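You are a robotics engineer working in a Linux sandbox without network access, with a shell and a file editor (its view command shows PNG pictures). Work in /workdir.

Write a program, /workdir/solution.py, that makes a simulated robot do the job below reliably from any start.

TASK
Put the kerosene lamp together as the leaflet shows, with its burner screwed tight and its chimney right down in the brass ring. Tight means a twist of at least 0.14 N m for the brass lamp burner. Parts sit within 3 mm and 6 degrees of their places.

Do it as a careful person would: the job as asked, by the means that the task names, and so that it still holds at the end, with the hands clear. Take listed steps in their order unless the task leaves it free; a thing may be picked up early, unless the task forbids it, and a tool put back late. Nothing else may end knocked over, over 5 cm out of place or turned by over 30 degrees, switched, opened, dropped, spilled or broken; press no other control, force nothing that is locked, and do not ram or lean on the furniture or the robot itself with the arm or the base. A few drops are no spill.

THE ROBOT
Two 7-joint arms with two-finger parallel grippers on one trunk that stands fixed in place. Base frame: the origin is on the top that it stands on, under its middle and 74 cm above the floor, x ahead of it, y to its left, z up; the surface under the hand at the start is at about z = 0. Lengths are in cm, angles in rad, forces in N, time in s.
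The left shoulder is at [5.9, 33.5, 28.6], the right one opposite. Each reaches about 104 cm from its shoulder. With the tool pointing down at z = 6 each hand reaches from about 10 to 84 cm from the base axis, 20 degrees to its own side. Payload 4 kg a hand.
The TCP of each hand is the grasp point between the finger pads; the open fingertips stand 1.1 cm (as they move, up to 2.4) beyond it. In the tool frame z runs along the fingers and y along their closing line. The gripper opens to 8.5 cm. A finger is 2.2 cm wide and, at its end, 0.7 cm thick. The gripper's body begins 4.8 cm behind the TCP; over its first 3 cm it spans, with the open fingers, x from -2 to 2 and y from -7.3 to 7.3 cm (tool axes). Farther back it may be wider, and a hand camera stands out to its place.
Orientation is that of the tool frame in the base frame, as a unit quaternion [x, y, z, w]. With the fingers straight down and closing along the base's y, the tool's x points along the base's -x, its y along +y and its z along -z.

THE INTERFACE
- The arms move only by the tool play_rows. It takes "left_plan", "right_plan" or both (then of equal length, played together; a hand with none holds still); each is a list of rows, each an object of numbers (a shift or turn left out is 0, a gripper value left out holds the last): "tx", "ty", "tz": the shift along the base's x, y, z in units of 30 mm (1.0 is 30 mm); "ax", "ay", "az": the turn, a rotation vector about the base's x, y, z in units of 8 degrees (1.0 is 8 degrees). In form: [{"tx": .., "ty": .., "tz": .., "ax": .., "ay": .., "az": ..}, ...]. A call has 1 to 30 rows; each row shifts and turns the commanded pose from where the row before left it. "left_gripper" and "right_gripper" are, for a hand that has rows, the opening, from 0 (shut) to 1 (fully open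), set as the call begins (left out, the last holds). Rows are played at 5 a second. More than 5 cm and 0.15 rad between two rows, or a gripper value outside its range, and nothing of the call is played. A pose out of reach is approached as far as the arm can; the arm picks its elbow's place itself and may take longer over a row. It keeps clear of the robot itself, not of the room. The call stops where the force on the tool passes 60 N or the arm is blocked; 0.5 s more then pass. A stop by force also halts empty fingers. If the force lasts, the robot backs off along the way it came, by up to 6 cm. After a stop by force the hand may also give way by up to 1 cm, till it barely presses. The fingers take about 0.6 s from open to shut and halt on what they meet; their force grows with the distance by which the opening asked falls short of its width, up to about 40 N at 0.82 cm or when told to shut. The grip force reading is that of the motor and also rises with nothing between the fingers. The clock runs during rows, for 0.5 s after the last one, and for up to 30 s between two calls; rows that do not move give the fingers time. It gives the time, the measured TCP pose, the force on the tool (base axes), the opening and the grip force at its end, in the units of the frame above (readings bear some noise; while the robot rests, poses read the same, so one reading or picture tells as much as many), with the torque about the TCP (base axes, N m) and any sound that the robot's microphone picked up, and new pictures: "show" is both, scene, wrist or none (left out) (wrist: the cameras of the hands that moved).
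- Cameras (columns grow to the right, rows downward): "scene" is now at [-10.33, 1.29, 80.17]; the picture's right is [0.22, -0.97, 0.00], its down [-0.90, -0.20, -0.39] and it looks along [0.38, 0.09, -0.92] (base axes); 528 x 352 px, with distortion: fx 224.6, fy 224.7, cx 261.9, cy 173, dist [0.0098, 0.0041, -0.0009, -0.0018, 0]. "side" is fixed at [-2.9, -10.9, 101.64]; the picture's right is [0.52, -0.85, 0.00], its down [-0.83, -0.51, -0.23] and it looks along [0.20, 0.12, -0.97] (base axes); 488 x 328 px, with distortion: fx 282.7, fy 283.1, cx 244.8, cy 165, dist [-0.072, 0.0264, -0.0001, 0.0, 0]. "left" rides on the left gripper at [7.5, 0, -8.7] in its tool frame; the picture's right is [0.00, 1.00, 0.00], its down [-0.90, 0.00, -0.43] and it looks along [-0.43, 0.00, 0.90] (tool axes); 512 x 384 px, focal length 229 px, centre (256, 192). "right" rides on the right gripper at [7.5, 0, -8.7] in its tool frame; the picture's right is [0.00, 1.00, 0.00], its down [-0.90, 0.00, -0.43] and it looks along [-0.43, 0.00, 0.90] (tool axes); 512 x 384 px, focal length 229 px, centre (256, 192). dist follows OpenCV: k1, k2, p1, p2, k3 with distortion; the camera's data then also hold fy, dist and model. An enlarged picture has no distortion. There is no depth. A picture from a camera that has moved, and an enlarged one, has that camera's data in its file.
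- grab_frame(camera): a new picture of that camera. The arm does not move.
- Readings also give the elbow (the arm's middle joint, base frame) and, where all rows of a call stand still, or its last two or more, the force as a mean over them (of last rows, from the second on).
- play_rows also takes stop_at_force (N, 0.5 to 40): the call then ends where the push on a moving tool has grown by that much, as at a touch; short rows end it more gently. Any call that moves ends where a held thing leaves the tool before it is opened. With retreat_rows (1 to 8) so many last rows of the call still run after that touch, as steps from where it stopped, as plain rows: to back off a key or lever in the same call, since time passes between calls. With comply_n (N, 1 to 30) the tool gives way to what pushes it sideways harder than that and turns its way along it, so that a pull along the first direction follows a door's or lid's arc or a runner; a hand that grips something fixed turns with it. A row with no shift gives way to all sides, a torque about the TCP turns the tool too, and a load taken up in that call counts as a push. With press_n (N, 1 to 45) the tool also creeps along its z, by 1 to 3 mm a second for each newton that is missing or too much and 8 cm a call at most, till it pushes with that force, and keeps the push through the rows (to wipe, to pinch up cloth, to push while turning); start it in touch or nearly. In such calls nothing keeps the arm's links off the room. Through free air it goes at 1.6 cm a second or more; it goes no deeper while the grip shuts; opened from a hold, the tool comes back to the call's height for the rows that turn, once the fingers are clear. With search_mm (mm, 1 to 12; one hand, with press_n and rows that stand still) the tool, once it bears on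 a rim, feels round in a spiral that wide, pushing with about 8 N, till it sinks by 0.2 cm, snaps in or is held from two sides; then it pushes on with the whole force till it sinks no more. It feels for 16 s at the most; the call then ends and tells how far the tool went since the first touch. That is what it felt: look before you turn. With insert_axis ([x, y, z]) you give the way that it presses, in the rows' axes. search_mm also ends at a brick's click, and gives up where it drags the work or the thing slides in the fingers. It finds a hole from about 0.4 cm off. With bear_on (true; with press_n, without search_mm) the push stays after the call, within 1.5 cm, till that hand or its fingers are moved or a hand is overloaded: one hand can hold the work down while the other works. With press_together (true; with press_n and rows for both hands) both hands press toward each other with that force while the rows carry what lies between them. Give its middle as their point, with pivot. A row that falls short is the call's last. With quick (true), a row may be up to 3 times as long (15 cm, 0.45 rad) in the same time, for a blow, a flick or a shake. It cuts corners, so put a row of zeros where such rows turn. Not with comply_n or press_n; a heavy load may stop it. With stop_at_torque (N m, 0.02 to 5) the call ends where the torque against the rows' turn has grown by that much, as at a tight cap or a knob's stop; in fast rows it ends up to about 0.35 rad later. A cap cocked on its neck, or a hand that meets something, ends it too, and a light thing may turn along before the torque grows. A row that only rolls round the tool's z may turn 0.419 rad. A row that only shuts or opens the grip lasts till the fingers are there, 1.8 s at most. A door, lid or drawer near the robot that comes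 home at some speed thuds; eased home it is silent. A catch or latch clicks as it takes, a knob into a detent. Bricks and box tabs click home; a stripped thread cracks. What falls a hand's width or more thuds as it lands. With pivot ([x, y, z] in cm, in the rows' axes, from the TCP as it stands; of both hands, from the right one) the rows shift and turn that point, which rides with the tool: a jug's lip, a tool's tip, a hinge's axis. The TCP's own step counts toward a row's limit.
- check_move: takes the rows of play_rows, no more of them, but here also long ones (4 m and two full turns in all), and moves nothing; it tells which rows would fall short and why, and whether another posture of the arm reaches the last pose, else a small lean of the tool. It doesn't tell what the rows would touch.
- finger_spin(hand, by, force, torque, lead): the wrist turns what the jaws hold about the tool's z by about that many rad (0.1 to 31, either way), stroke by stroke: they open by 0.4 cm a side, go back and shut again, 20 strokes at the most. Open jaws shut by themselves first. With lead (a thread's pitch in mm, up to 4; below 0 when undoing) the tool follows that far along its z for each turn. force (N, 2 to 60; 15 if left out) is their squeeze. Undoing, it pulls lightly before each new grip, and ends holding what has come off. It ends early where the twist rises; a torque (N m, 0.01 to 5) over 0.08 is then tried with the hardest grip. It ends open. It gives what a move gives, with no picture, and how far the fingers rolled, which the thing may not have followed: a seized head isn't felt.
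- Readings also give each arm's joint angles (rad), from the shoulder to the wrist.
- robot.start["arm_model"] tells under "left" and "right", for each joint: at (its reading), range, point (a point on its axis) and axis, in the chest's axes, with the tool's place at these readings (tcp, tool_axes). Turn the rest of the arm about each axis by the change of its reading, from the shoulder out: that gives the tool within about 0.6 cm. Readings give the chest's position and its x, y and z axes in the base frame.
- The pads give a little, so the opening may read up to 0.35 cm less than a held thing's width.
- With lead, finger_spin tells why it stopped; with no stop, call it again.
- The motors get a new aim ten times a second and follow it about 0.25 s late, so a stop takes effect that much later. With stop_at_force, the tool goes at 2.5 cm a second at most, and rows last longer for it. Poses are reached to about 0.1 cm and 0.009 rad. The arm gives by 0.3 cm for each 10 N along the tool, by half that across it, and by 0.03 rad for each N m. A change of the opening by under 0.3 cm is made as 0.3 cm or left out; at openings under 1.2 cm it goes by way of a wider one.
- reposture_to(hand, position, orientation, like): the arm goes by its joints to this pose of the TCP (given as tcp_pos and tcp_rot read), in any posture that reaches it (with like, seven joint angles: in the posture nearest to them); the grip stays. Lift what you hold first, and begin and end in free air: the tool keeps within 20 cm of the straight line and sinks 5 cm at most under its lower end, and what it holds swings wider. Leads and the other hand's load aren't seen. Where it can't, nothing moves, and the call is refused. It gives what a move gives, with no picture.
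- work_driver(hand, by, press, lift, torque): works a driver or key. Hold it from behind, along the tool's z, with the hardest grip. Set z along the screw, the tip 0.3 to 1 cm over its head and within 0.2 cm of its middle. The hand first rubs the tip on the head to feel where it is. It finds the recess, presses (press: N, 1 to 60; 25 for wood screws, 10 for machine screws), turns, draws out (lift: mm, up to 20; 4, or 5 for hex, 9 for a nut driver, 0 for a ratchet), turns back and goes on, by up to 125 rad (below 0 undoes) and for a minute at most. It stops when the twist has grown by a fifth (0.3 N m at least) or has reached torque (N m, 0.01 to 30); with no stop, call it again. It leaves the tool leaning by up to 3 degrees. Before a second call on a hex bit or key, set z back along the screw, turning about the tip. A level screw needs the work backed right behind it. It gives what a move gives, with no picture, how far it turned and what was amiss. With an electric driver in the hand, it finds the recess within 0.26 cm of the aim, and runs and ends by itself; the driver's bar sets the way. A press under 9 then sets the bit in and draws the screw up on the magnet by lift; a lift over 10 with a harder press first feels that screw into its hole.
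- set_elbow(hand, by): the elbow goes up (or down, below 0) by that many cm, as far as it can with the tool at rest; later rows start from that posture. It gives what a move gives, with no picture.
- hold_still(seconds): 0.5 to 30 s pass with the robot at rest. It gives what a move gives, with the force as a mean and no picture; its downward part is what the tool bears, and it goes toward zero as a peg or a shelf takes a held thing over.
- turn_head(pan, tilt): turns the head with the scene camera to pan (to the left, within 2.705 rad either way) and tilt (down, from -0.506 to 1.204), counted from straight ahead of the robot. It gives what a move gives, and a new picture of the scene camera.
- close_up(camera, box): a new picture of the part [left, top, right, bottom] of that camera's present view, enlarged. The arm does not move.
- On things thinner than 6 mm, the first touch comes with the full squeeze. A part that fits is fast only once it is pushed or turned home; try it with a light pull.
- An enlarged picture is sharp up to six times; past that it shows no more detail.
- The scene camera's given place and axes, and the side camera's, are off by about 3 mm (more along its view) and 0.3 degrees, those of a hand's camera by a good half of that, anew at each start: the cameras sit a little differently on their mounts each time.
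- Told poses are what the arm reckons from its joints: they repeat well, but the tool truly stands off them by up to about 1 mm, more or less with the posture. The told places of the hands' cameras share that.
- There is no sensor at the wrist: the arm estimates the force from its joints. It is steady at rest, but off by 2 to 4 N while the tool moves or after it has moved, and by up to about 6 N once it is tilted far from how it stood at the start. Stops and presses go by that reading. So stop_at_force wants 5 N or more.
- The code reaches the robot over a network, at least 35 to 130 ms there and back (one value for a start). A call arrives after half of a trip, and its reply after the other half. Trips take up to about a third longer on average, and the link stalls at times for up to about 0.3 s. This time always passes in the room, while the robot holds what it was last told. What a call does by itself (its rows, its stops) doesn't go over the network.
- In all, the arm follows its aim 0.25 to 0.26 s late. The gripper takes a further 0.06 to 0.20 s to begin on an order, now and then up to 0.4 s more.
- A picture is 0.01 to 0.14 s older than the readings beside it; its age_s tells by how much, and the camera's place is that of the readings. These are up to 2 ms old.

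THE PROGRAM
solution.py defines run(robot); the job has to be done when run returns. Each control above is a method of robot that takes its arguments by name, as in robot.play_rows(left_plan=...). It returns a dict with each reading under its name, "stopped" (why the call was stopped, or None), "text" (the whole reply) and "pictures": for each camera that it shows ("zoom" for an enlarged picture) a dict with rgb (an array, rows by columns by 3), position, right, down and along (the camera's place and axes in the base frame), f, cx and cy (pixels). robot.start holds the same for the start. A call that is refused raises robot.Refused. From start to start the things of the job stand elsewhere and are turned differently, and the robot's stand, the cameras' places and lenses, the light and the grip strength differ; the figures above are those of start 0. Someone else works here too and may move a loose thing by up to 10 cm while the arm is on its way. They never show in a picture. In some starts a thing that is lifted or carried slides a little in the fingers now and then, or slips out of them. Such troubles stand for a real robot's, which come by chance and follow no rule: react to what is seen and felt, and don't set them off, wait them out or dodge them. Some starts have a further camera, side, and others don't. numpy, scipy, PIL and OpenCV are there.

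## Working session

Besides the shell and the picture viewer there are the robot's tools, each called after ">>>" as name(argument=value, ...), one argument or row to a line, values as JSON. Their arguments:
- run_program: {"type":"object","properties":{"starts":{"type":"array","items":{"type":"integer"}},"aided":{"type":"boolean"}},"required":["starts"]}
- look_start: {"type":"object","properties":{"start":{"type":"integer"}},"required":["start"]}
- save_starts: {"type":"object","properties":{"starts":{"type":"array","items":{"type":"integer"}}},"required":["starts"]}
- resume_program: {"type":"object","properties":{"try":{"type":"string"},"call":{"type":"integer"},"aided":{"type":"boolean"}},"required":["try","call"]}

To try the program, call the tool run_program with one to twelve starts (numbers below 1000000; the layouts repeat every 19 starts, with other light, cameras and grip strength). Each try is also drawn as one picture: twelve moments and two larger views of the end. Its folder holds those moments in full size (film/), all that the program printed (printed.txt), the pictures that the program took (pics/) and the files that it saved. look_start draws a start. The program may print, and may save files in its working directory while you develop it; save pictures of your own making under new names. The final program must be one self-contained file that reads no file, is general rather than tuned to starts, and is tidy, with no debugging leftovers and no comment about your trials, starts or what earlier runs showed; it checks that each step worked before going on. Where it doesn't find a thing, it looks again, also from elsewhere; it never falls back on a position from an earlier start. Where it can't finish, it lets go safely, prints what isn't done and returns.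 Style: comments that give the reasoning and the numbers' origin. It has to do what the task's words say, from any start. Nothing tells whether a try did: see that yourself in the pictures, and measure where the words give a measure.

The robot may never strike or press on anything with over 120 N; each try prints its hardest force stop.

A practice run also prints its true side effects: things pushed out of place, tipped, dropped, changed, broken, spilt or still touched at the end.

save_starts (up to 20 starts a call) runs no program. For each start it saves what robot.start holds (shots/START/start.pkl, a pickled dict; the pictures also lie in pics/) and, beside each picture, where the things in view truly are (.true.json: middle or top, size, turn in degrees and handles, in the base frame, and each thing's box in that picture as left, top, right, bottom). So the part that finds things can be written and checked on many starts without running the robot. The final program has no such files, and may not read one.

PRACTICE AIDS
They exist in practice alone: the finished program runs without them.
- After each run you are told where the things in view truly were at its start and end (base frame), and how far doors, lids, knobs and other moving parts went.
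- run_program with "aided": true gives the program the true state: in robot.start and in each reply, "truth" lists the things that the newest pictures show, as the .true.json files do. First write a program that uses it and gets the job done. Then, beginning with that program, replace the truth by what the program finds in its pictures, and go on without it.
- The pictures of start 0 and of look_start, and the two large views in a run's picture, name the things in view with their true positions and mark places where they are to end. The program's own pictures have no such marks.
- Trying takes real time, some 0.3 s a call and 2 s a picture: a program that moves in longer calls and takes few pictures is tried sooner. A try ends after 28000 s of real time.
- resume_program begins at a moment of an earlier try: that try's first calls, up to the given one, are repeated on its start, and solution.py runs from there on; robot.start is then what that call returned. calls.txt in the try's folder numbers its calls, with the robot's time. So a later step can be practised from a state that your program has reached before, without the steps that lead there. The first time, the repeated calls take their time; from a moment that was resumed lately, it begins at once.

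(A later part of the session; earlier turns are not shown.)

```bash
cd /workdir; cat dev/p3b_eyes.py
```

```text
# ---------------------------------------------------------------- looking

SURE = 0.42                  # a part that is there bears out 0.5 to 0.9 of its edges, clutter under 0.4
FOUND = 0.47                 # among many places, another part's round edges may bear out 0.45
CERTAIN = 0.55               # good enough to look no further
# Large and distinct parts are sought first, so that small shapes aren't fitted to their details.
SOUGHT = (BASE, RING, CHIMNEY, DOME, BURNER, WICK)
IN_FRONT = np.mgrid[10:34:2, -24:25:2, 0:1].reshape(3, -1).T  # places that are mostly bare table


def table_mask(view, bare=None):
    """The pixels that have the hue which the table has in most of the mask bare, or in front."""
    hue = np.log(cv2.GaussianBlur(view.rgb, (0, 0), 0.8) + 8)
    hue -= hue.mean(2, keepdims=True)
    table = np.median(hue[tuple(view.project(IN_FRONT).astype(int).T[::-1]) if bare is None else bare], axis=0)
    return np.linalg.norm(hue - table, axis=2) < 0.4 * np.linalg.norm(table)


def things(view, free):
    """A mask of the free pixels at and round whatever isn't bare table."""
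    if not free.any():
        return free
    # The steel dome mirrors the table's hue, but is lighter or darker than what is round it.
    grey = view.rgb.mean(2).astype(np.uint8)
    mask = ~table_mask(view, free) | (np.abs(np.log((grey + 8.0) / (cv2.medianBlur(grey, 51) + 8.0))) > 0.2)
    # The joints between the table's planks are too thin to stay.
    return cv2.dilate(cv2.morphologyEx(np.uint8(mask & free), cv2.MORPH_OPEN, np.ones((3, 3))), np.ones((9, 9)))


def table_outline(view):
    mask = cv2.morphologyEx(table_mask(view).astype(np.uint8), cv2.MORPH_OPEN, np.ones((5, 5)))
    _, labels, stats, _ = cv2.connectedComponentsWithStats(mask)
    areas = stats[:, cv2.CC_STAT_AREA] * (np.arange(len(stats)) > 0)
    if areas.max() < 0.05 * mask.size:
        raise Trouble("the table can't be made out")
    # The arms may cut the table into several patches.
    pixels = np.argwhere((areas > 0.03 * areas.max())[labels])[:, ::-1]
    return cv2.convexHull(view.at_height(pixels, 0.0)[:, :2].astype(np.float32))


def leaflet_pose(view):
    """The pose at which the board's border has table just outside it and none inside, or None."""
    mask = cv2.GaussianBlur(table_mask(view).astype(np.float32), (0, 0), 1.0)

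    def border(inset):
        """Points along the lower edge, and up both sides as far as table lies behind them."""
        across = np.r_[np.linspace(-19, 19, 16), np.repeat([-1, 1], 6) * (LEAFLET[0] - inset)]
        up = np.r_[[inset] * 16, np.tile(np.linspace(2, 13, 6), 2)]
        return np.c_[up * np.sin(LEAFLET_LEAN), across, up * np.cos(LEAFLET_LEAN)]

    def best(poses, inset):
        points = np.r_[border(-inset), border(inset)] @ np.swapaxes(turn(UP, poses[:, 2]), 1, 2)
        u, v = np.moveaxis(view.project(points + poses[:, None] * [1, 1, 0]), -1, 0)
        around, within = np.split(ndimage.map_coordinates(mask, [v, u], order=1), 2, axis=1)
        scores = (around * (1 - within)).mean(1)
        return poses[scores.argmax()], scores.max()

    pose, _ = best(np.mgrid[12:76:2.0, -60:61:2.0, -1.4:1.41:0.1].reshape(3, -1).T, 2.0)
    pose, score = best(pose + np.mgrid[-3:3.1:0.4, -3:3.1:0.4, -0.14:0.15:0.02].reshape(3, -1).T, 0.7)
    return pose if score > 0.4 else None


class Eyes:
    """Finds and measures things, and keeps the world up to date."""

    def __init__(self, body, world):
        self.body, self.world = body, world
        self.mounts = {}         # each hand's camera, in its tool frame
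        for hand in HANDS:
            camera, (tcp, axes) = Camera.of(body.robot.start["pictures"][hand]), body.pose(hand)
            self.mounts[hand] = replace(camera, origin=(camera.origin - tcp) @ axes, axes=camera.axes @ axes)
        # A camera sits up to 0.4 cm off its told place. What it sees of things at known heights
        # shows by how much; this is kept in the tool frame, with the number of such looks.
        self.error = {hand: np.zeros(3) for hand in HANDS}
        self.looks = dict.fromkeys(HANDS, 0)
        # Tilted fully down, the head sees the whole table.
        self.head = Camera.of(body.call("turn_head", pan=0.0, tilt=1.2)["pictures"]["scene"])
        self.touched = set()     # parts that may lie any way
        self.finder = {}         # the camera that found each of them last

    def camera(self, name):
        if name == "scene":
            return self.head
        mount, (tcp, axes) = self.mounts[name], self.body.pose(name)
        return replace(mount, origin=tcp + axes @ mount.origin, axes=mount.axes @ axes.T)

    def picture(self, name, corner, size):
        box = np.round([*corner, *(corner + size)]).astype(int).tolist()
        picture = self.body.call("close_up", camera=name, box=box)["pictures"]["zoom"]
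        error = self.body.pose(name)[1] @ self.error[name] if name in HANDS else np.zeros(3)
        return View({**picture, "position": picture["position"] - error})

    def zoom(self, name, point, half):
        """A picture that shows half cm round the point, enlarged up to six times."""
        camera = self.camera(name)
        size = camera.size * np.clip(2 * half * camera.scale(point) / camera.size[1], 1 / 6, 1)
        return self.picture(name, np.clip(camera.project(point) - size / 2, 0, camera.size - size), size)

    def tiles(self, name):
        """Overlapping pictures of the table within reach, at about 8 pixels to a cm."""
        camera = self.camera(name)
        ground = np.mgrid[-10:71:5, -80:81:5, 0:1].reshape(3, -1).T
        pixels = camera.project(ground[[self.world.over_table(place) > 0 for place in ground]])
        pixels, size = pixels[camera.shows(pixels)], camera.size / np.ceil(8 * camera.origin[2] / camera.f - 0.2)
        if not len(pixels):
            return []
        low = np.clip(pixels.min(0) - 10, 0, camera.size - size)
        high = np.clip(pixels.max(0) + 10 - size, low, camera.size - size)
        columns, rows = (np.linspace(a, b, int(np.ceil((b - a) / (0.85 * n))) + 1) for a, b, n in zip(low, high, size))
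        return [self.picture(name, np.array([u, v]), size) for u in columns for v in rows]

    def room(self):
        """Find the table's edges and the leaflet."""
        view = self.picture("scene", np.zeros(2), self.head.size)
        self.world.table, leaflet = table_outline(view), leaflet_pose(view)
        if leaflet is not None:
            self.world.leaflet = leaflet

    def shape(self, part, over=()):
        """The lamp is known by its widest brass part; over are further parts that may hide that."""
        if part is not BASE:
            return Shape(part)
        widest = max(self.world.fitted.items(), key=lambda fitted: fitted[0].radius, default=(BASE, 0.0))
        return Shape(*widest, [*self.world.stack(), *over])

    def examine(self, name, part, guess):
        """Fit a part to an enlarged picture of the place where it is thought to be."""
        shape, touched = self.shape(part), part in self.touched
        middle = guess.at(shape.middle if part is BASE else 0.6 * part.height)
        view = self.zoom(name, middle, shape.radius + (1.5 if part is BASE else 0.3 * part.height + 1.3 + 1.5 * touched))
        # A wick stands loosely in its hole; the others stand true.
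        seen = fit(view, shape, guess, 1.4, 0.3, 0.05 if part is WICK or touched else 0.005)
        if touched:
            return self.fallen(view, part, middle, seen)
        return seen if part is WICK else Pose(seen.at(shape.middle) - UP * shape.middle, UP, seen.score)

    def fallen(self, view, part, middle, expected):
        """The pose of a part that lies any way near this middle; expected is a first fit of it."""
        shape, coarse, holder = Shape(part), view.coarse(middle), self.world.holder
        patch = min(patches(coarse, part, self.free(coarse, part, BELLY)), default=None,
                    key=lambda patch: np.linalg.norm(centroid(patch.mask) - coarse.project(middle)))
        pixel = coarse.project(middle) if patch is None else centroid(patch.mask)
        on_holder = holder is not None and to_holder(coarse.at_height(pixel, 4.0) * [1, 1, 0], holder) < 0.5
        standing = [coarse.put(Pose(UP * z, UP), 0.6 * part.height, pixel) for z in {0.0, part.rest * on_holder}]
        poses = [expected] + [fit(view, shape, guess, 2.0, 0.2, 0.05) for guess in standing]
        if patch is not None:
            poses += [refine(view, shape, refine(coarse, shape, guess, 0.2, 0.15), 0.2, 0.1)
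                      for guess in lay(coarse, part, patch, [0.0, HOLDER[2] - 0.2] if on_holder else [0.0])]
            poses = [merit(coarse, part, patch, pose) for pose in poses]

        def belief(pose):
            """Nothing sinks into the table or the holder, and little lands on its head."""
            sunk = max(-pose.bottom(part), 0) + (on_holder and to_holder(pose.at(part.height / 2), holder) < -0.5)
            return pose.score + 0.02 * (pose is poses[0]) - 0.1 * sunk - 0.04 * (pose.tilt() > 2.8)
        return max(poses, key=belief)

    def record(self, part, pose):
        """Note a loose part's pose; a wick that is still in the holder places that too."""
        world = self.world
        if part not in self.touched:
            pose.foot[2] = part.rest
        elif abs(pose.bottom(part)) < 0.6:
            pose.foot[2] -= pose.bottom(part)
        world.pose[part] = pose
        world.lost.pop(part, None)
        if part is WICK and WICK not in self.touched:
            if BURNER in world.pose and BURNER not in self.touched:
                way = np.arctan2(*(pose.foot - world.pose[BURNER].foot)[1::-1])
            else:
                way = 0.0 if world.holder is None else world.holder[2]
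            world.holder = np.append(pose.foot[:2] - HOLES / 2 * turn(UP, way)[:2, 0], way)

    def free(self, view, *skip):
        """A mask of the pixels that show the table, with nothing known in the way but what is in skip."""
        world, step = self.world, 8
        pixels = np.moveaxis(np.mgrid[step // 2:view.size[1] - 1:step, step // 2:view.size[0] - 1:step][::-1], 0, -1)
        ground = view.at_height(pixels, 0.0)
        sight = unit(ground - view.origin)
        rays = ground[..., None, :] - sight[..., None, :] * np.arange(0, 36, 1.5)[:, None]
        free = world.distance(rays, (*skip, HOLDER, HANDLE, *world.lost)).min(-1) > 0.2
        free &= np.apply_along_axis(world.over_table, -1, view.at_height(pixels, 2.0)) > 0
        for hand in HANDS:
            centres, radii = self.body.whole_arm(hand, self.body.joints(hand))
            radii = np.minimum(radii, 3.0)  # only the arm's core is sure to be in the way
            ahead = sight @ (centres - view.origin).T
            free &= ((ahead < radii) | (((centres - view.origin) ** 2).sum(1) - ahead ** 2 > radii ** 2)).all(-1)
        return cv2.resize(free.astype(np.uint8), view.size.tolist()) > 0

    def candidates(self, views, part):
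        """The likeliest places of a part in these pictures, as standing poses, no two at one place."""
        world, shape, touched, found, chosen = self.world, self.shape(part), part in self.touched, [], []
        for view in views:
            found += search(view, shape, {part.rest, part.rest * (not touched)}, things(view, self.free(view, part)))
            # It may lie right against the lamp's belly, which is green and so can't be taken for it.
            for patch in patches(view, part, self.free(view, part, BELLY)) if touched else ():
                place = view.at_height(centroid(patch.mask), 1.5)
                away = np.linalg.norm(place - world.lost[part].foot) if part in world.lost else 0.0
                found.append(Pose(place - UP * 0.6 * part.height, UP, 0.4 + 0.3 * np.exp(-away / 20)))
        if part is WICK and BURNER in world.pose and BURNER not in self.touched:
            burner = world.pose[BURNER].foot
            found = [pose for pose in found if abs(np.linalg.norm((pose.foot - burner)[:2]) - HOLES) < 1.5]
        for pose in best_first(found):
            if all(np.linalg.norm(pose.at(shape.middle) - old.at(shape.middle)) > 2.5 for old in chosen):
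                chosen.append(pose)
        return [pose for pose in chosen[:4 + 2 * touched] if pose.score > 0.3]

    def find(self, parts, cameras):
        """Seek the parts with one camera after another; returns those that are still missing."""
        # A camera may have misjudged how a part lies, so another one goes first the next time.
        for name in sorted(cameras, key=lambda name: name in map(self.finder.get, parts)):
            views = None
            for part in (part for part in parts if part not in self.world.pose):
                camera, old = self.camera(name), self.world.lost.get(part)
                in_view = old and camera.shows(camera.project(old.at(part.height / 2)))
                seen = [self.examine(name, part, old)] if in_view else []
                if not seen or seen[0].score < CERTAIN:
                    views = self.tiles(name) if views is None else views
                    for guess in self.candidates(views, part):
                        if not any(pose.score > CERTAIN for pose in seen):
                            seen.append(self.examine(name, part, guess))
                if seen and best_first(seen)[0].score > FOUND:
                    self.record(part, best_first(seen)[0])
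                    self.finder[part] = name if part in self.touched else None
        return [part for part in parts if part not in self.world.pose]

    def confirm(self, hand, part):
        """Measure a loose part, or the lamp, from close by."""
        world, old = self.world, self.world.pose[part]
        seen = self.examine(hand, part, old)
        if seen.score < SURE:
            world.lose(part)
            if part is BURNER and WICK not in self.touched:  # the holder may have gone with it
                world.lose(WICK)
            raise Trouble(f"the {part.name} isn't where it was")
        if part not in self.touched:
            self.looks[hand] += 1
            self.error[hand] += self.body.pose(hand)[1][2] * (seen.foot[2] - part.rest) / self.looks[hand]
        self.record(part, seen)
        if seen.axis @ old.axis < 0.9 or np.linalg.norm(seen.at(part.height / 2) - old.at(part.height / 2)) > 2.2:
            raise Trouble(f"the {part.name} lies differently than it seemed")

    def held(self, load):
        """The pose of a part between the fingers."""
        hand, part = load.hand, load.part
        shape, guess = self.shape(part), load.pose(*self.body.pose(hand))
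        view = self.zoom(hand, guess.at(0.6 * part.height), part.radius + 0.25 * part.height + 1.0)
        seen = fit(view, shape, guess, 0.7, 0.3, 0.04)
        if seen.score < 0.62:  # it may have slid, or swung about the closing line
            band, closing = guess.at(load.grip.tips + BITE), self.body.pose(hand)[1][:, 1]
            guesses = [Pose(band + depth * unit(band - view.origin) + swing @ (guess.foot - band), swing @ guess.axis)
                       for depth in np.arange(-1.8, 1.9, 0.6) for swing in turn(closing, np.arange(-0.6, 0.61, 0.06))]
            seen = best_first([seen, identify(view, shape, guesses, 2.0, 0.4)])[0]
        return seen

    def on_lamp(self, hand, shape):
        """A shape that belongs on the lamp's axis, fitted to a picture; and that picture."""
        lamp = self.world.pose[BASE]
        view = self.zoom(hand, lamp.at(shape.middle), shape.radius + 2.5)
        return fit(view, shape, lamp, 0.6, 0.3, 0.03), view

    def lamp_under(self, hand, part, height):
        """Whether the lamp is under a part that is held at this height; the fingers hide much of it."""
        return self.on_lamp(hand, self.shape(BASE, [(part, height)]))[0].score > 0.33

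    def seated(self, hand, part):
        """Whether a part that was let go sits on its seat; if not, notes how it lies instead."""
        world, shape = self.world, Shape(part, part.seat, self.world.stack())
        lamp, (seen, view) = world.pose[BASE], self.on_lamp(hand, shape)

        def sits(pose):
            # A part that is caught on a rim stands 0.6 cm high or more, or leans by over 0.1 rad.
            off = pose.at(shape.middle) - lamp.at(shape.middle)
            return pose.score > SURE and abs(off[2]) < 0.4 and np.hypot(*off[:2]) < 0.7 and pose.tilt() < 0.07

        if not sits(seen) or seen.score < 0.6:
            axes = [UP] + [unit(axis) for tilt in (0.12, 0.25) for axis in turn(UP, YAWS[::2]) @ [tilt, 0, 1]]
            guesses = [Pose(lamp.at(part.seat + up) - axis * part.seat, axis) for up in (0, 0.7, 1.4) for axis in axes]
            seen = best_first([seen, identify(view, shape, guesses, 1.5, 0.4)])[0]
        if sits(seen):
            world.lost.pop(part, None)
            return True
        self.record(part, Pose(seen.at(part.seat), seen.axis))
        if seen.score < 0.58:  # with this many poses to choose from, the lamp's own edges bear out 0.55
            world.lose(part)
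        return False
```

```bash
cd /workdir; cat dev/p4_job.py
```

```text
# ---------------------------------------------------------------- choosing grips

LEANS = (0.0, 0.09, -0.09, 0.18, -0.18, 0.3, -0.3, 0.45, -0.45, 0.55, -0.55, 0.68, -0.7, -0.85, -1.0, -1.15)


@dataclass
class Load:
    """A part in a hand; its foot and axis are in the tool frame."""
    hand: str
    part: Part
    grip: Grip
    foot: np.ndarray = None
    axis: np.ndarray = None
    for_lamp: bool = False   # otherwise it has to be set down and gripped anew first

    def seen_at(self, pose, tcp, axes):
        return replace(self, foot=(pose.foot - tcp) @ axes, axis=pose.axis @ axes)

    def pose(self, tcp, axes):
        return Pose(tcp + axes @ self.foot, axes @ self.axis)

    def slant(self):
        return 0.0 if self.grip.skew else slant(np.eye(3), self.axis)

    def lean_down(self):
        """The lean to put it on the table with: as near to upright as may be, unless it has to lie."""
        lying = self.part is WICK or self.grip is self.part.spare
        return np.clip(self.slant() - lying * np.sign(self.slant()) * np.pi / 2, *self.part.leans)


def hover(tcp, axes, height):
    """The TCP on the way in to this one, with the fingertips at the given height."""
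    # Straight from above, unless the tool leans so far that the palm would hide the part.
    way = UP + np.cross(axes[..., 1], UP) * np.tan(np.maximum(-slant(axes) - 0.45, 0))[..., None]
    return tcp + way * (height + tip_drop(axes, 4.0) - tcp[..., 2])[..., None]


class Planner:
    """Chooses hands and poses that leave room for the fingers, the camera and the arm."""

    def __init__(self, world, mounts):
        self.world, self.mounts = world, mounts

    def sight_line(self, load):
        """A direction from the hand's camera, in the tool frame, in which the lamp shows clear of the load."""
        sights = unit(np.array([(x, y, 1) for y in (0, 0.3, 0.45) for x in (-0.2, -0.15, -0.1, -0.05, 0)]))
        r, z, _ = load.part.profile.T
        middles = load.foot + np.outer(z, load.axis) - self.mounts[load.hand].origin
        angles = (np.linalg.norm(np.cross(sights[:, None], middles), axis=-1) - r) / np.linalg.norm(middles, axis=-1)
        return sights[np.minimum(angles.min(1), 0.14).argmax()]  # the ring spans about 0.12 rad a side

    def over_lamp(self, load, axes):
        """TCPs for an upright load: to look at the lamp from, over the lamp, and on its seat."""
        lamp, part = self.world.pose[BASE].foot, load.part
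        seat = lamp + UP * part.seat - axes @ load.foot
        above = seat + UP * (CARRY - part.seat)
        camera, sight = above + axes @ self.mounts[load.hand].origin, axes @ self.sight_line(load)
        seen = camera + sight * (part.seat + 1 - camera[..., 2:]) / sight[..., 2:]
        return above + (lamp - seen) * [1, 1, 0], above, seat

    def placing(self, load, yaw):
        """The cost and the tool axes of the best way to set a load on the lamp; yaw is the present one."""
        axes = tool_axes(yaw + YAWS, load.slant())
        cost = sum(self.world.rate(load.hand, tcp, axes, load.grip.opening, (load.part, BASE))
                   for tcp in self.over_lamp(load, axes)) / 2 + 0.05 * np.abs(YAWS)
        return cost.min(), axes[cost.argmin()]

    def gripping(self, load, axes, tried):
        """The cost, TCP and axes of the best of these ways to take a load up; tried are those that failed."""
        world, hand, part, arm = self.world, load.hand, load.part, self.world.arms[load.hand]
        pose, (support, floor) = world.pose[part], world.support(part)
        tcp = grip_pose(load.grip, pose, axes, floor)
        places = np.array([tcp, hover(tcp, axes, max(CARRY, pose.top(part) + 4)), tcp + UP * CARRY])
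        # The spheres are fatter than the fingers and the base's handle is only on one side, so as
        # a last resort a tighter way may be felt out.
        cost = np.minimum(world.rate(hand, places, axes, load.grip.opening, (part, support)).sum(0),
                          world.rate(hand, places, axes, load.grip.opening, (part, support, HANDLE), -0.5).sum(0) + 16)
        cost += 0.05 * np.abs(arm.posture(tcp, axes)[0][:, 6]) + 4 * np.abs(slant(axes))
        for old_hand, old_axes, place in tried:
            if old_hand == hand and np.linalg.norm(place - pose.foot) < 3:
                cost += 1.0 + 3.0 * (Rotation.from_matrix(axes @ old_axes.T).magnitude() < 0.6)
        best = cost.argmin()
        return cost[best] + np.linalg.norm((pose.foot - arm.shoulder)[:2]) / 100, tcp[best], axes[best]

    def picking(self, part, tried):
        """The tool axes that suit a loose part best, and the load that it will then be."""
        pose, choices = self.world.pose[part], []
        ways = [(part.grip, YAWS)]
        if abs(pose.axis[2]) <= 0.97:  # the pads have to meet a lying part squarely
            ways = [(grip, np.array([np.arctan2(pose.axis[1], pose.axis[0]) + grip.skew + half_turn]))
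                    for grip in (part.grip, part.spare) if grip for half_turn in (0, np.pi)]
        for hand, lean, (grip, yaws) in product(HANDS, LEANS, ways):
            cost, tcp, axes = self.gripping(Load(hand, part, grip), tool_axes(yaws, lean), tried)
            load = Load(hand, part, grip).seen_at(pose, tcp, axes)
            if np.isfinite(cost) and grip is part.grip and abs(load.slant()) <= part.max_slant:
                choices.append((cost + self.placing(load, heading(axes))[0], axes, replace(load, for_lamp=True)))
            # Otherwise it goes by way of the table; twice, if it can't be righted in one go.
            left_over = abs(load.slant() - load.lean_down()) if grip is part.grip else 2.0
            choices.append((cost + 7 + 0.5 * abs(load.slant()) + 12 * left_over, axes, load))
        cost, axes, load = min(choices, key=lambda choice: choice[0])
        if not np.isfinite(cost):
            self.world.lose(part)  # another look may tell otherwise
            raise Trouble(f"no hand can get at the {part.name}")
        return axes, load

    def putting_down(self, load, yaw):
        """The TCP and tool axes that set a load on a free spot, where the next grip is a better one."""
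        world, part, choices = self.world, load.part, []
        axes = tool_axes(yaw + YAWS, load.lean_down())
        hung, first = load.pose(np.zeros(3), axes), load.pose(np.zeros(3), axes[0])
        tilt, lowest = first.tilt(), min(first.bottom(part), -tip_drop(axes[0], load.grip.width))
        # If it is left lying, the next grip has to come from beyond its top.
        next_axes = tool_axes(yaw + YAWS) if tilt < 0.5 else tool_axes(np.arctan2(*hung.axis.T[1::-1]), -1.0)
        shoulder = world.arms[load.hand].shoulder * [1, 1, 0]
        for radius, bearing in ((r, b) for r in range(29, 78, 6) for b in np.arange(-1.5, 1.51, 0.15)):
            spot = shoulder + radius * turn(UP, bearing)[:, 0]
            if world.over_table(spot) > 12:  # it may roll
                tcp = spot - hung.at(part.height / 2) * [1, 1, 0] - UP * lowest
                cost = sum(world.rate(load.hand, tcp + UP * up, axes, load.grip.opening)
                           + np.minimum(world.rate(load.hand, tcp + UP * up, next_axes, part.grip.opening), 3)
                           for up in (0.5, CARRY))
                size = max(part.radius, np.sin(tilt) * part.height / 2)
                cost += max(8 + size - world.distance(spot + UP), 0) ** 2 + 0.05 * np.abs(YAWS)
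                cost += np.linalg.norm(spot - {**world.lost, **world.pose}[BASE].foot) / 30
                choices.append((cost.min(), tcp[cost.argmin()], axes[cost.argmin()]))
        cost, tcp, axes = min(choices, key=lambda choice: choice[0], default=(np.inf, None, None))
        if not np.isfinite(cost):
            raise Trouble(f"there is no room to put the {part.name} down")
        return tcp, axes

    def strokes(self):
        """The hand, first heading and angle of the longest free stroke round the lamp's axis."""
        yaws, choices = np.arange(-np.pi, np.pi + 3.2, 0.1), []
        axes = tool_axes(yaws)
        tcp = grip_pose(BURNER.grip, Pose(self.world.pose[BASE].at(BURNER_HOME), UP), axes, BURNER.floor)
        for hand in HANDS:
            cost = self.world.rate(hand, tcp, axes, BURNER.grip.opening, (BASE,))
            cost += 0.1 * self.world.arms[hand].posture(tcp, axes)[0][:, 6] ** 2
            for count in (32, 24, 12):
                worst = np.lib.stride_tricks.sliding_window_view(cost, count).max(1)
                choices.append((worst.min() - 0.05 * count, hand, yaws[worst.argmin() + count - 1], 0.1 * (count - 1)))
        cost, hand, yaw, angle = min(choices)
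        if not np.isfinite(cost):
            raise Trouble("no hand has room to turn the burner")
        return hand, yaw, angle


# ---------------------------------------------------------------- the job

PRESS = 15.0                 # holds the lamp by its friction on the table, up to about 0.3 N m
TWIST = 0.21                 # the 0.14 N m asked for, and twice the error in a mean of two readings
THREAD = 0.2 / (2 * np.pi)   # cm that the burner sinks for each rad
FREE_THREAD = 18.0           # the thread has three turns; this much of it runs freely
ATTEMPTS = 14                # at one part; righting one that is upside down takes three
REPEATS = 5                  # a trouble that comes so often won't go away


class Job:
    def __init__(self, robot):
        self.world = World({hand: Arm(robot.start, hand) for hand in HANDS})
        self.body = Body(robot, self.world)
        self.eyes = Eyes(self.body, self.world)
        self.planner = Planner(self.world, self.eyes.mounts)
        self.load = None
        self.tried = []          # hand, axes and place of each grip that was tried
        self.busy = None         # the hand that worked last
        self.tight = False

    def survey(self, needed):
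        """Find whatever isn't placed, from further viewpoints until all is found."""
        world, held = self.world, self.load and self.load.part
        missing = [part for part in SOUGHT if part not in (*world.pose, *world.fitted, held)]
        for outward in (0.0, 0.8, -0.6, 1.4):
            for hand in sorted(HANDS, key=lambda hand: hand != self.busy):
                if missing and not (self.load and self.load.hand == hand):
                    with suppress(Trouble):  # any viewpoint is better than none
                        self.body.park(hand, outward * world.arms[hand].side)
                    missing = self.eyes.find(missing, ["scene", hand])
        for part in set(missing) & set(needed):
            self.eyes.touched |= {part} - {BASE}  # it may have been knocked over
            raise Trouble(f"the {part.name} is nowhere to be seen")

    def holding(self):
        # The pads give by up to 0.35 cm, and a part may have slid to where it is narrower.
        return -0.8 < self.body.gap(self.load.hand) - self.load.grip.width < 0.45

    def check_grip(self):
        if not self.holding():
            raise Trouble(f"the jaws stand at {self.body.gap(self.load.hand):.1f} cm, not at the part's width")

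    def pick(self, part):
        body, world = self.body, self.world
        axes, planned = self.planner.picking(part, self.tried)
        hand, grip = planned.hand, planned.grip
        self.busy = hand
        self.tried.append((hand, axes, world.pose[part].foot))
        floor, top = world.support(part)[1], world.pose[part].top(part)
        high, low = max(CARRY, top + 4), top + 1.3

        def aim():
            """The TCP for the part as it was last seen, with the pads square to it."""
            nonlocal axes
            pose = world.pose[part]
            if abs(pose.axis[2]) <= 0.97:
                off = np.arctan2(pose.axis[1], pose.axis[0]) + grip.skew - heading(axes)
                axes = turn(UP, wrap(2 * off) / 2) @ axes
            return grip_pose(grip, pose, axes, floor)

        def line_up(height):
            """Look at the part and go over it, with the fingertips at this height; returns the TCP to grip at."""
            self.eyes.confirm(hand, part)
            place = aim()
            body.move(hand, hover(place, axes, height), axes=axes)
            return place

        def feel_to(place):
            if body.feel(hand, place - body.pose(hand)[0], 0.5):
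                raise Trouble(f"the fingers met something beside the {part.name}")

        # Look on arriving and again from close by: the part may have been moved meanwhile.
        body.travel(hand, hover(aim(), axes, high), axes, opening=grip.opening)
        tcp = line_up(high)
        feel_to(hover(tcp, axes, low))
        tcp = line_up(low)
        self.eyes.touched.add(part)
        feel_to(tcp)
        body.jaws(hand, 0)
        pose = world.pose.pop(part)
        self.load = planned.seen_at(pose, *body.pose(hand))
        self.load.foot[1] = -self.load.axis[1] * (grip.tips + BITE)  # the pads have centred it
        self.check_grip()
        body.move(hand, tcp + UP * (CARRY - (pose.foot[2] if pose.axis[2] > 0.9 else 0)))
        self.check_grip()

    def measure_load(self):
        """See how the part sits in the fingers by now."""
        self.check_grip()
        seen = self.eyes.held(self.load)
        if seen.score > SURE:
            self.load = self.load.seen_at(seen, *self.body.pose(self.load.hand))
        return seen.score > SURE

    def release(self):
        """Let go and rise; until it is seen again, the part counts as lost where it was left."""
        load, self.load = self.load, None
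        tcp, axes = self.body.pose(load.hand)
        pose = self.world.lost[load.part] = load.pose(tcp, axes)
        self.body.jaws(load.hand, load.grip.opening)
        self.body.rise(load.hand, max(CARRY, pose.top(load.part) + 2.5) + tip_drop(axes, load.grip.opening))
        return pose

    def set_aside(self):
        """Put the load on the table, upright if the grip allows, to be gripped anew."""
        body, hand, part = self.body, self.load.hand, self.load.part
        self.measure_load()
        tcp, axes = self.planner.putting_down(self.load, heading(body.pose(hand)[1]))
        body.travel(hand, tcp + UP * CARRY, axes, self.load)
        self.measure_load()
        low = min(self.load.pose(tcp, axes).bottom(part), tcp[2] - tip_drop(axes, self.load.grip.width))
        body.move(hand, tcp + UP * (1.2 - low))
        body.feel(hand, -2.2 * UP, 0.2)
        pose = self.release()
        if pose.tilt() < 0.2:  # otherwise it topples, and has to be sought
            self.eyes.record(part, Pose(pose.foot * [1, 1, 0], UP))

    def set_on_lamp(self):
        body, world, hand, part = self.body, self.world, self.load.hand, self.load.part
        cost, axes = self.planner.placing(self.load, heading(body.pose(hand)[1]))
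        if not np.isfinite(cost) or abs(self.load.slant()) > part.max_slant + 0.15:
            self.load.for_lamp = False
            raise Trouble(f"this grip won't get the {part.name} onto the lamp")
        body.travel(hand, self.planner.over_lamp(self.load, axes)[0], axes, self.load)
        # One camera measures both load and lamp from one pose, so the error of its mount cancels.
        if not self.measure_load():
            self.load.for_lamp = False
            raise Trouble(f"the {part.name} can't be made out between the fingers")
        axes = body.pose(hand)[1]
        if (axes @ self.load.axis)[2] < np.cos(0.15):
            raise Trouble(f"the {part.name} has swung in the fingers")
        self.eyes.confirm(hand, BASE)
        axes = righting(axes @ self.load.axis) @ axes
        _, above, seat = self.planner.over_lamp(self.load, axes)
        # Go on until the seat is felt, unless the fingers would meet the lamp first.
        drop = max(part.floor + 0.15 + tip_drop(axes, part.grip.width) - seat[2], -0.8)
        if drop > part.catch:
            self.load.for_lamp = False
            raise Trouble(f"the {part.name} has slid too deep into the fingers")
        body.move(hand, above, seat + UP * (world.lamp_top() + 0.8 - part.seat), axes=axes)
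        self.check_grip()
        touched = body.feel(hand, seat + UP * drop - body.pose(hand)[0], 0.2)
        high = body.pose(hand)[0][2] - seat[2]
        if touched and high > min(part.catch, max(drop, 0.6) + 0.3):
            raise Trouble(f"the {part.name} stops {high:.1f} cm over its seat")
        if not touched and not self.eyes.lamp_under(hand, part, part.seat + max(high, 0)):
            raise Trouble(f"the lamp isn't under the {part.name}")
        self.release()
        if not self.eyes.seated(hand, part):
            raise Trouble(f"the {part.name} doesn't sit on its seat")
        world.fitted[part] = part.seat

    def stroke(self, hand, angle, pace, press):
        """Grip the knurl, press, turn clockwise and let go; returns the angle and the twist held."""
        body, count = self.body, int(np.ceil(angle / pace))
        before = heading(body.pose(hand)[1])
        body.jaws(hand, 0)
        if abs(body.gap(hand) - BURNER.grip.width) > 0.4:
            raise Trouble("the jaws don't find the burner's knurl")
        body.play(hand, [STILL] * 2 + [(np.zeros(3), -UP * angle / count)] * count, press_n=press)
        # The torque reading drifts by as much as is asked for, so take its fall on letting go.
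        held = body.now[hand + "_torque"][2]
        body.jaws(hand, BURNER.grip.opening)
        return (before - heading(body.pose(hand)[1]) + 0.5) % (2 * np.pi) - 0.5, held - body.now[hand + "_torque"][2]

    def sight_burner(self, hand):
        """The burner's foot, seen between the open fingers."""
        world = self.world
        guess = Pose(world.pose[BASE].at(world.fitted[BURNER]), UP)
        seen = fit(self.eyes.zoom(hand, guess.at(2.4), 3.8), self.eyes.shape(BURNER), guess, 1.2, 0.3, 0.01)
        if seen.score < SURE:
            raise Trouble("the burner isn't between the fingers")
        foot = seen.at(2.4) - UP * 2.4
        world.pose[BASE].foot = foot * [1, 1, 0]
        return foot

    def screw(self):
        """Screw the burner down. The hand presses as it turns, or the lamp would turn along."""
        body, world = self.body, self.world
        hand, yaw, reach = self.planner.strokes()
        self.busy, axes = hand, tool_axes(yaw - reach)

        def knurl():
            return grip_pose(BURNER.grip, Pose(world.pose[BASE].at(world.fitted[BURNER]), UP), axes, BURNER.floor)

        body.travel(hand, hover(knurl(), axes, CARRY), axes, opening=BURNER.grip.opening)
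        if self.eyes.on_lamp(hand, Shape(BASE))[0].score > 0.7:  # the neck is bare
            world.lost[BURNER] = Pose(world.pose[BASE].at(world.fitted.pop(BURNER)), UP)
            raise Trouble("the burner has come off the lamp")
        self.eyes.confirm(hand, BASE)
        body.move(hand, knurl() + UP * 3.6, axes=axes)
        if body.feel(hand, knurl() - body.pose(hand)[0], 0.5):
            raise Trouble("the fingers met something beside the burner")
        # The hand has to turn about the lamp's own axis. Two looks from opposite sides show how
        # far the camera is off, since that error turns with the tool.
        first, first_axes = self.sight_burner(hand), body.pose(hand)[1]
        body.roll(hand, reach)
        start, axes = self.sight_burner(hand), body.pose(hand)[1]
        self.eyes.error[hand][:2] += np.linalg.solve((axes - first_axes)[:2, :2], (start - first)[:2])
        turned = begun = (BURNER.seat - world.fitted[BURNER]) / THREAD
        twists, press = [], PRESS
        for count in range(40):
            free = FREE_THREAD - turned
            # Long strokes while the thread runs freely; then short ones, which can't spin the lamp far.
            angle, pace = (min(free, reach), 0.2) if free > 0.5 else (0.02 * press, 0.06)
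            body.roll(hand, max(angle - reach + (yaw - heading(body.pose(hand)[1]) + 0.5) % (2 * np.pi) - 0.5, 0))
            # A thread that is slow to take shows in the height, which is seen to 0.1 cm or 3 rad.
            turned = min(turned, begun + (start - self.sight_burner(hand))[2] / THREAD + 3.2)
            world.fitted[BURNER] = max(BURNER.seat - turned * THREAD, BURNER_HOME)
            if count >= 6 and turned < 5:
                world.pose[BURNER] = Pose(world.pose[BASE].at(world.fitted.pop(BURNER)), UP)
                raise Trouble("the thread doesn't take")
            body.move(hand, knurl(), axes=tool_axes(heading(body.pose(hand)[1])))
            angle, twist = self.stroke(hand, angle, pace, press)
            turned += angle
            twists += [twist] if free <= 0.5 else []
            if sum(twists[-2:]) / 2 >= TWIST:
                world.fitted[BURNER], self.tight = BURNER_HOME, True
                self.sight_burner(hand)
                return body.rise(hand, CARRY + 2.4)
            if len(twists) > 3 and min(twists[-3:]) > 0.1:
                press = min(press + 3, 30)  # the lamp slips on the table too soon
        raise Trouble("the burner turns and turns without getting tight")

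    def withdraw(self):
        """After a trouble: take stock of the grip, and take the hand up for a fresh start."""
        if self.load and not self.holding():
            load, self.load = self.load, None
            self.body.jaws(load.hand, load.grip.opening)
            # The first place to look for it is right below, on the lamp or on the table.
            below = load.pose(*self.body.pose(load.hand)).foot * [1, 1, 0]
            on_lamp = BASE in self.world.pose and np.linalg.norm(below - self.world.pose[BASE].foot) < 2
            self.world.lost[load.part] = Pose(below + UP * load.part.seat * on_lamp, UP)
        elif self.busy and not self.load and self.body.gap(self.busy) < 3.3:
            self.body.jaws(self.busy, BURNER.grip.opening)
        if self.busy:
            hanging = self.load.grip.tips if self.load else 0
            with suppress(Trouble):
                self.body.rise(self.busy, max(CARRY + hanging + 2.5, 26))
            self.body.park(self.busy, load=self.load)

    def to_do(self):
        return [part for part in ORDER if part not in self.world.fitted or (part is BURNER and not self.tight)]

    def prepare(self):
        """Lift the hands, which may start over the leaflet and in the head's way, and see the room."""
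        for hand in HANDS:
            self.body.rise(hand, 42.0)
        self.eyes.room()
        for hand in sorted(HANDS, key=lambda hand: abs(self.body.pose(hand)[0][1])):
            self.body.park(hand)
        self.eyes.room()

    def advance(self, part):
        """Take a part a step further: to a better grip, or to its place."""
        self.survey((BASE, part))
        if part not in self.world.fitted:
            if self.load is None:
                self.pick(part)
            if not self.load.for_lamp:
                return self.set_aside()
            self.set_on_lamp()
        if not self.tight:
            self.screw()

    def persist(self, step, finished, what):
        """Repeat a step until it is finished, getting clear after each trouble."""
        troubles = Counter()
        for _ in range(ATTEMPTS):
            try:
                step()
            except Trouble as trouble:
                print(f"{what}: {trouble}")
                troubles[str(trouble)] += 1
                with suppress(Trouble):
                    self.withdraw()
            if finished():
                return
            if REPEATS in troubles.values():
                break
        raise Trouble(f"giving up on the {what}")

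    def do(self):
        self.persist(self.prepare, lambda: self.world.leaflet is not None, "room")
        for part in ORDER:
            self.persist(lambda: self.advance(part), lambda: part not in self.to_do(), part.name)
            for hand in HANDS:
                if abs(self.body.joints(hand)[2]) > 1.0:
                    with suppress(Trouble):
                        self.body.park(hand)

    def leave(self):
        """Put down whatever is still held, and take the hands away."""
        if self.load:
            with suppress(Trouble):
                self.set_aside()
        if self.load:  # no free spot was reached, so it goes down where it is
            with suppress(Trouble):
                self.body.feel(self.load.hand, -UP * self.body.pose(self.load.hand)[0][2])
                self.release()
        if self.busy:
            with suppress(Trouble):
                self.body.park(self.busy)


def run(robot):
    job = Job(robot)
    try:
        job.do()
    except Trouble as trouble:
        print(trouble)
    job.leave()
    left = ", ".join(part.name for part in job.to_do())
    print(f"Not done: {left}" if left else "The lamp is put together, and its burner is tight.")
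```

```bash
cd /workdir; cat dev/hooks.py dev/drops.py dev/upsets.py; cat tmp/redo.py tmp/show.py tmp/calls.py; ls runs | tail -40
```

```text
# ======== development hooks (not part of the final program)
import pickle,time,traceback
np.set_printoptions(precision=2,suppress=True,linewidth=250)
NAMES={BASE:'green lamp base',BURNER:'brass lamp burner',WICK:'lamp wick',RING:'brass chimney ring',DOME:'steel flame dome',CHIMNEY:'glass lamp chimney'}
class DEV: T={};log=[];calls=[];job=None;clock=0;cpu=time.process_time();tag=[];twists=[]
def trace(*a):
    with open('trace.txt','a') as f: print('%3d %5.1f p%-3d'%(len(DEV.calls),DEV.clock,len(DEV.log)-1),' '*len(DEV.tag),*a,file=f)
def tmid(part):
    t=DEV.T.get(NAMES[part])
    if t is None: return None
    c=np.array(t['centre'],float)
    if part is BASE: c[:2]+=1.7*np.array([np.cos(np.radians(t['yaw'])),np.sin(np.radians(t['yaw']))])
    return c
def show(part,p):
    c=tmid(part);s='%s %.2f foot %s tilt %.1f'%(part.name,p.score,p.foot,np.degrees(np.arccos(np.clip(p.axis[2],-1,1))))
    return s if c is None else s+' ERR %s ttilt %s'%(p.at(part.height/2)-c,DEV.T[NAMES[part]]['tilt'])
_call=Body.call
def call(self,c,**a):
    cpu=time.process_time()-DEV.cpu;t=time.time();r=_call(self,c,**a);DEV.cpu=time.process_time()
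    for x in r.get('truth',[]): DEV.T[x['name']]=x
    DEV.clock=r.get('clock',DEV.clock)
    DEV.calls.append((c,{k:(len(v) if 'plan' in k else v) for k,v in a.items()},dict({k:v for k,v in r.items() if k!='pictures'},wall=(t,time.time()),cpu=cpu)))
    if r.get('stopped'): trace('stopped:',r['stopped'][:90])
    if 'sound' in r: trace('sound',r['sound'])
    if c=='close_up':
        w=self.world
        DEV.log.append(dict(cam=a['camera'],box=a['box'],pic=r['pictures']['zoom'],truth=dict(DEV.T),tag=list(DEV.tag),call=len(DEV.calls),now={k:v for k,v in self.now.items() if k not in('pictures','truth','arm_model','text')},
            fitted={p.name:z for p,z in w.fitted.items()},pose={p.name:(q.foot.copy(),q.axis.copy()) for p,q in w.pose.items()},lost={p.name:(q.foot.copy(),q.axis.copy()) for p,q in w.lost.items()},holder=w.holder,leaflet=w.leaflet,table=w.table))
    return r
Body.call=call
def wrapm(cls,name,after=None,before=None):
    f=getattr(cls,name)
    def g(self,*a,**k):
        if before: trace(name,before(self,*a,**k))
        DEV.tag.append((name,[x.name if isinstance(x,Part) else (x.foot.copy(),x.axis.copy()) if isinstance(x,Pose) else x for x in a if isinstance(x,(Part,Pose,str,float))]))
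        try: r=f(self,*a,**k)
        except Trouble as e:
            if not getattr(e,'told',0): trace('TROUBLE in',name,e);e.told=1
            raise
        finally: DEV.tag.pop()
        if after: trace(name,'->',after(self,r,*a,**k))
        return r
    setattr(cls,name,g)
def tr(*parts): return [(p.name,DEV.T[NAMES[p]]['centre'],DEV.T[NAMES[p]]['tilt'],DEV.T[NAMES[p]]['yaw']) for p in parts if NAMES[p] in DEV.T]
wrapm(Eyes,'examine',lambda s,r,n,p,g:n+' '+show(p,r)+' guess %.2f'%g.score)
wrapm(Eyes,'held',lambda s,r,l:show(l.part,r)+' off %s gap %s'%(r.foot-l.pose(*s.body.pose(l.hand)).foot,s.body.gap(l.hand)))
wrapm(Eyes,'on_lamp',lambda s,r,h,p:show(BASE,r[0]))
wrapm(Eyes,'lamp_under',lambda s,r,*a:r)
wrapm(Eyes,'seated',lambda s,r,h,p:(r,None if tmid(p) is None else tmid(p)-tmid(BASE)+UP*(4.1-p.seat-p.height/2),tr(p)))
wrapm(Eyes,'find',lambda s,r,*a:[p.name for p in r],lambda s,p,c:([x.name for x in p],c)) if 0 else None
wrapm(Eyes,'tiles',lambda s,r,n:(n,len(r)))
wrapm(Eyes,'room',lambda s,r:(s.world.leaflet,DEV.T.get('leaflet',{}).get('centre'),DEV.T.get('leaflet',{}).get('yaw')))
wrapm(Eyes,'confirm')
wrapm(Planner,'picking',lambda s,r,p,t:(p.name,r[1].hand,'yaw %.2f lean %.2f'%(heading(r[0]),slant(r[0])),r[1].for_lamp,'spare' if r[1].grip is p.spare else ''))
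wrapm(Job,'pick',lambda s,r,p:('gap',s.body.gap(s.busy)))
wrapm(Planner,'putting_down',lambda s,r,l,y:(r[0],'yaw %.2f lean %.2f'%(heading(r[1]),slant(r[1])),'slant %.2f'%l.slant()))
wrapm(Job,'set_on_lamp');wrapm(Job,'set_aside',lambda s,r:tr(*[p for p in s.eyes.touched if p not in s.world.fitted]),lambda s:'');wrapm(Job,'screw',None,lambda s:'');wrapm(Job,'withdraw',None,lambda s:'');wrapm(Job,'survey')
wrapm(Job,'release',None,lambda s:('tcp',s.body.pose(s.load.hand)[0],'foot',s.load.pose(*s.body.pose(s.load.hand)).foot,'F',s.body.now[s.load.hand+'_force']))
wrapm(Job,'sight_burner',lambda s,r,*a:(r,None if tmid(BURNER) is None else r+UP*2.05-tmid(BURNER),tr(BASE,BURNER)))
def _st(s,r,h,angle,pace,press):
    if pace<.1: DEV.twists.append(round(r[1],2))
    return 'asked %.2f turned %.2f twist %.2f press %s z %.2f'%(angle,r[0],r[1],press,s.body.pose(h)[0][2])
wrapm(Job,'stroke',_st)
wrapm(Body,'park',None,lambda s,*a,**k:a)
_run=run
def run(robot):
    for x in robot.start.get('truth',[]): DEV.T[x['name']]=x
    try: _run(robot)
    except Exception: trace(traceback.format_exc());raise
    finally:
        pickle.dump((DEV.log,DEV.calls),open('log.pkl','wb'));print('twists',DEV.twists,'t',DEV.clock,'cpu %.0f'%sum(c[2]['cpu'] for c in DEV.calls))

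# ======== development only: let go of parts on purpose, to practise the recovery
import zlib
class DROP: rows=None;rng=None;done=set();parts=()
_play=Body.play
def play(self,hand,steps,opening=None,**o):
    job=DEV.job
    if DROP.rows is not None and job.load and opening is None and not o:
        if len(steps)>DROP.rows:
            k=DROP.rows;DROP.rows=None
            if k: _play(self,hand,steps[:k])
            trace('DROP',job.load.part.name,'at',job.load.pose(*self.pose(hand)).foot)
            _play(self,hand,[(a/2,b/2) for a,b in steps[k:k+1]]*2,self.gap(hand)+1.0)
            _play(self,hand,[STILL],0)
            return 'stopped: the held thing left the tool'
        DROP.rows-=len(steps)
    return _play(self,hand,steps,opening,**o)
Body.play=play
_pick=Job.pick
def pick(self,part):
    if part in DROP.parts and part not in DROP.done:
        DROP.rows=int(DROP.rng.choice([3,4,5,6,9,11,13]));DROP.done.add(part)
    return _pick(self,part)
Job.pick=pick
_init=Job.__init__
def init(self,robot):
    DEV.job=self;_init(self,robot)
    DROP.rng=np.random.default_rng(zlib.crc32(repr(robot.start['right_joint angles']+list(robot.start['pictures']['scene']['position'])).encode())+SEED)
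    DROP.parts=[ORDER[i] for i in sorted(DROP.rng.choice(POOL,NDROP,replace=False))];print('drops',[p.name for p in DROP.parts])
Job.__init__=init
def quick_do(self):
    self.persist(self.prepare, lambda: self.world.leaflet is not None, "room")
    ok=set()
    def step(part):
        self.survey((BASE,part))
        if self.load is None: self.pick(part)
        if not self.load.for_lamp: return self.set_aside()
        load=self.load;cost,axes=self.planner.placing(load,heading(self.body.pose(load.hand)[1]))
        self.body.travel(load.hand,self.planner.over_lamp(load,axes)[0],axes,load)
        good=self.measure_load();tilt=np.degrees(self.load.pose(*self.body.pose(load.hand)).tilt())
        trace('RESULT',part.name,good,tilt,tr(part))
        if not good or tilt>8: self.load.for_lamp=False;raise Trouble('bad hold')
        ok.add(part);print('recovered',part.name,'t',DEV.clock);self.set_aside()
    for part in DROP.parts:
        try: self.persist(lambda:step(part),lambda:part in ok,part.name)
        except Trouble as e:
            print(e)
            if self.load: self.set_aside()
            self.world.fitted.setdefault(part,0) if 0 else None
if QUICK: Job.do=quick_do

# ======== development only: wrong beliefs and sloppy releases, to practise the recovery
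import zlib
class UP_: rng=None;plan={}
def _vec(a,b):
    return turn(UP,UP_.rng.uniform(0,7))[:,0]*UP_.rng.uniform(a,b)
def once(key):
    if UP_.plan.pop(key,None): trace('UPSET',key);return True
_init=Job.__init__
def init(self,robot):
    DEV.job=self;_init(self,robot)
    r=UP_.rng=np.random.default_rng(zlib.crc32(repr(robot.start['right_joint angles']+list(robot.start['pictures']['scene']['position'])).encode())+SEED)
    names=[p.name for p in ORDER]
    UP_.plan={('base',str(r.choice(names+['screw']))):1,('holder',str(r.choice(names[:2]))):1}
    for n in r.choice(names,2,replace=False): UP_.plan['sloppy',str(n)]=1
    print('upsets',list(UP_.plan))
Job.__init__=init
def free_shift(w,parts):
    for _ in range(200):
        v=_vec(3,10)
        if all(w.distance(w.pose[p].foot+v+UP,(*parts,HOLDER) if BASE not in parts else parts)>p.radius+2 for p in parts): return v
    return 0*UP
_sol=Job.set_on_lamp
def sol(self):
    w=self.world
    if once(('base',self.load.part.name)): w.pose[BASE].foot=w.pose[BASE].foot+free_shift(w,(BASE,))
    return _sol(self)
Job.set_on_lamp=sol
_scr=Job.screw
def scr(self):
    w=self.world
    if once(('base','screw')): w.pose[BASE].foot=w.pose[BASE].foot+free_shift(w,(BASE,))
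    return _scr(self)
Job.screw=scr
_pk=Job.pick
def pk(self,part):
    w=self.world
    if once(('holder',part.name)):
        ps=[p for p in (BURNER,WICK) if p in w.pose];v=free_shift(w,ps)
        for p in ps: w.pose[p].foot=w.pose[p].foot+v
        w.holder[:2]+=v[:2]
    return _pk(self,part)
Job.pick=pk
_rel=Job.release
def rel(self):
    l=self.load
    if l.for_lamp and once(('sloppy',l.part.name)):
        b=self.body;t=b.pose(l.hand)[0];up=self.world.lamp_top()+.3-l.pose(*b.pose(l.hand)).foot[2] if l.part in(BURNER,WICK) else {RING:1.6,DOME:1.4,CHIMNEY:1.8}[l.part]
        v=_vec(*{BURNER:(.3,.6),WICK:(.15,.3),RING:(.3,.6),DOME:(.4,.7),CHIMNEY:(.4,.8)}[l.part]);trace('  by',v,up)
        b.move(l.hand,t+UP*up);b.feel(l.hand,v);b.feel(l.hand,-UP*.4)
    return _rel(self)
Job.release=rel
from e2 import *
# replays Eyes.examine on logged pictures: run:pic ...
ims=[]
for a in sys.argv[1:]:
    r,i=a.split(':');m=logs(r)[int(i)];m['id']=a;e=eyes(r,m);tag=[t for t in m['tag'] if t[0]=='examine'][-1][1]
    part=PN[tag[1]];e.touched={part};v=View(m['pic']);e.zoom=lambda *a:v
    p=e.examine(tag[0],part,Pose(*tag[2]));im=bgr(m)
    cs,_=cv2.findContours(silhouette(v,part,p).astype(np.uint8),cv2.RETR_EXTERNAL,cv2.CHAIN_APPROX_NONE);cv2.drawContours(im,cs,-1,(0,0,255),2);ims.append(im)
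    print(a,part.name,'%.2f tilt %.0f (%s)'%(p.score,np.degrees(p.tilt()),m['truth'][NAMES[part]]['tilt']),p.at(part.height/2)-tmid(m,part))
mont(ims,4,'/workdir/tmp/a.png',.7)
import sys,pickle,glob
from data import *
C={}
def get(s):
    r,i=s.split(':')
    if r not in C: C[r]=pickle.load(open(glob.glob(f'/workdir/runs/{r.replace("_","_start")}/log.pkl')[0],'rb'))[0]
    m=C[r][int(i)];m['id']=s;return m
if __name__=='__main__': mont([bgr(get(a)) for a in sys.argv[1:]],4,'/workdir/tmp/a.png',.75)
import pickle,sys,numpy as np
log,calls=pickle.load(open(sys.argv[1]+'/log.pkl','rb'))
a,b=int(sys.argv[2]),int(sys.argv[3]);t0=0
for i,(c,arg,r) in enumerate(calls):
    dt=r.get('clock',t0)-t0;t0=r.get('clock',t0)
    if a<=i+1<=b:
        h=arg.get('hand') or ('left' if 'left_plan' in arg else 'right')
        print(i+1,c[:6],'sim %.1f wall %.1f'%(dt,r['wall'][1]-r['wall'][0]),{k[-7:]:(round(v,2) if isinstance(v,float) else v) for k,v in arg.items() if k not in('box','position','orientation','like')},*([h[0],r[h+'_tcp_pos'],'F',r[h+'_force'],'T',r[h+'_torque'],r[h+'_finger_gap'],r[h+'_grasp_force'],np.round(r[h+'_joint angles'],1).tolist() if len(sys.argv)>4 else '',r['stopped'] or ''] if h+'_force' in r else []))
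020_start33
020_start34
020_start37
021_start19
022_start19
022_start20
022_start21
022_start22
022_start23
022_start24
022_start25
022_start31
022_start32
022_start33
022_start35
022_start36
023_start19
023_start21
023_start22
023_start25
023_start26
023_start27
023_start29
023_start30
023_start31
023_start34
023_start35
023_start36
024_start20
024_start21
024_start23
024_start24
024_start26
024_start27
024_start28
024_start29
024_start30
024_start32
024_start34
024_start37
```

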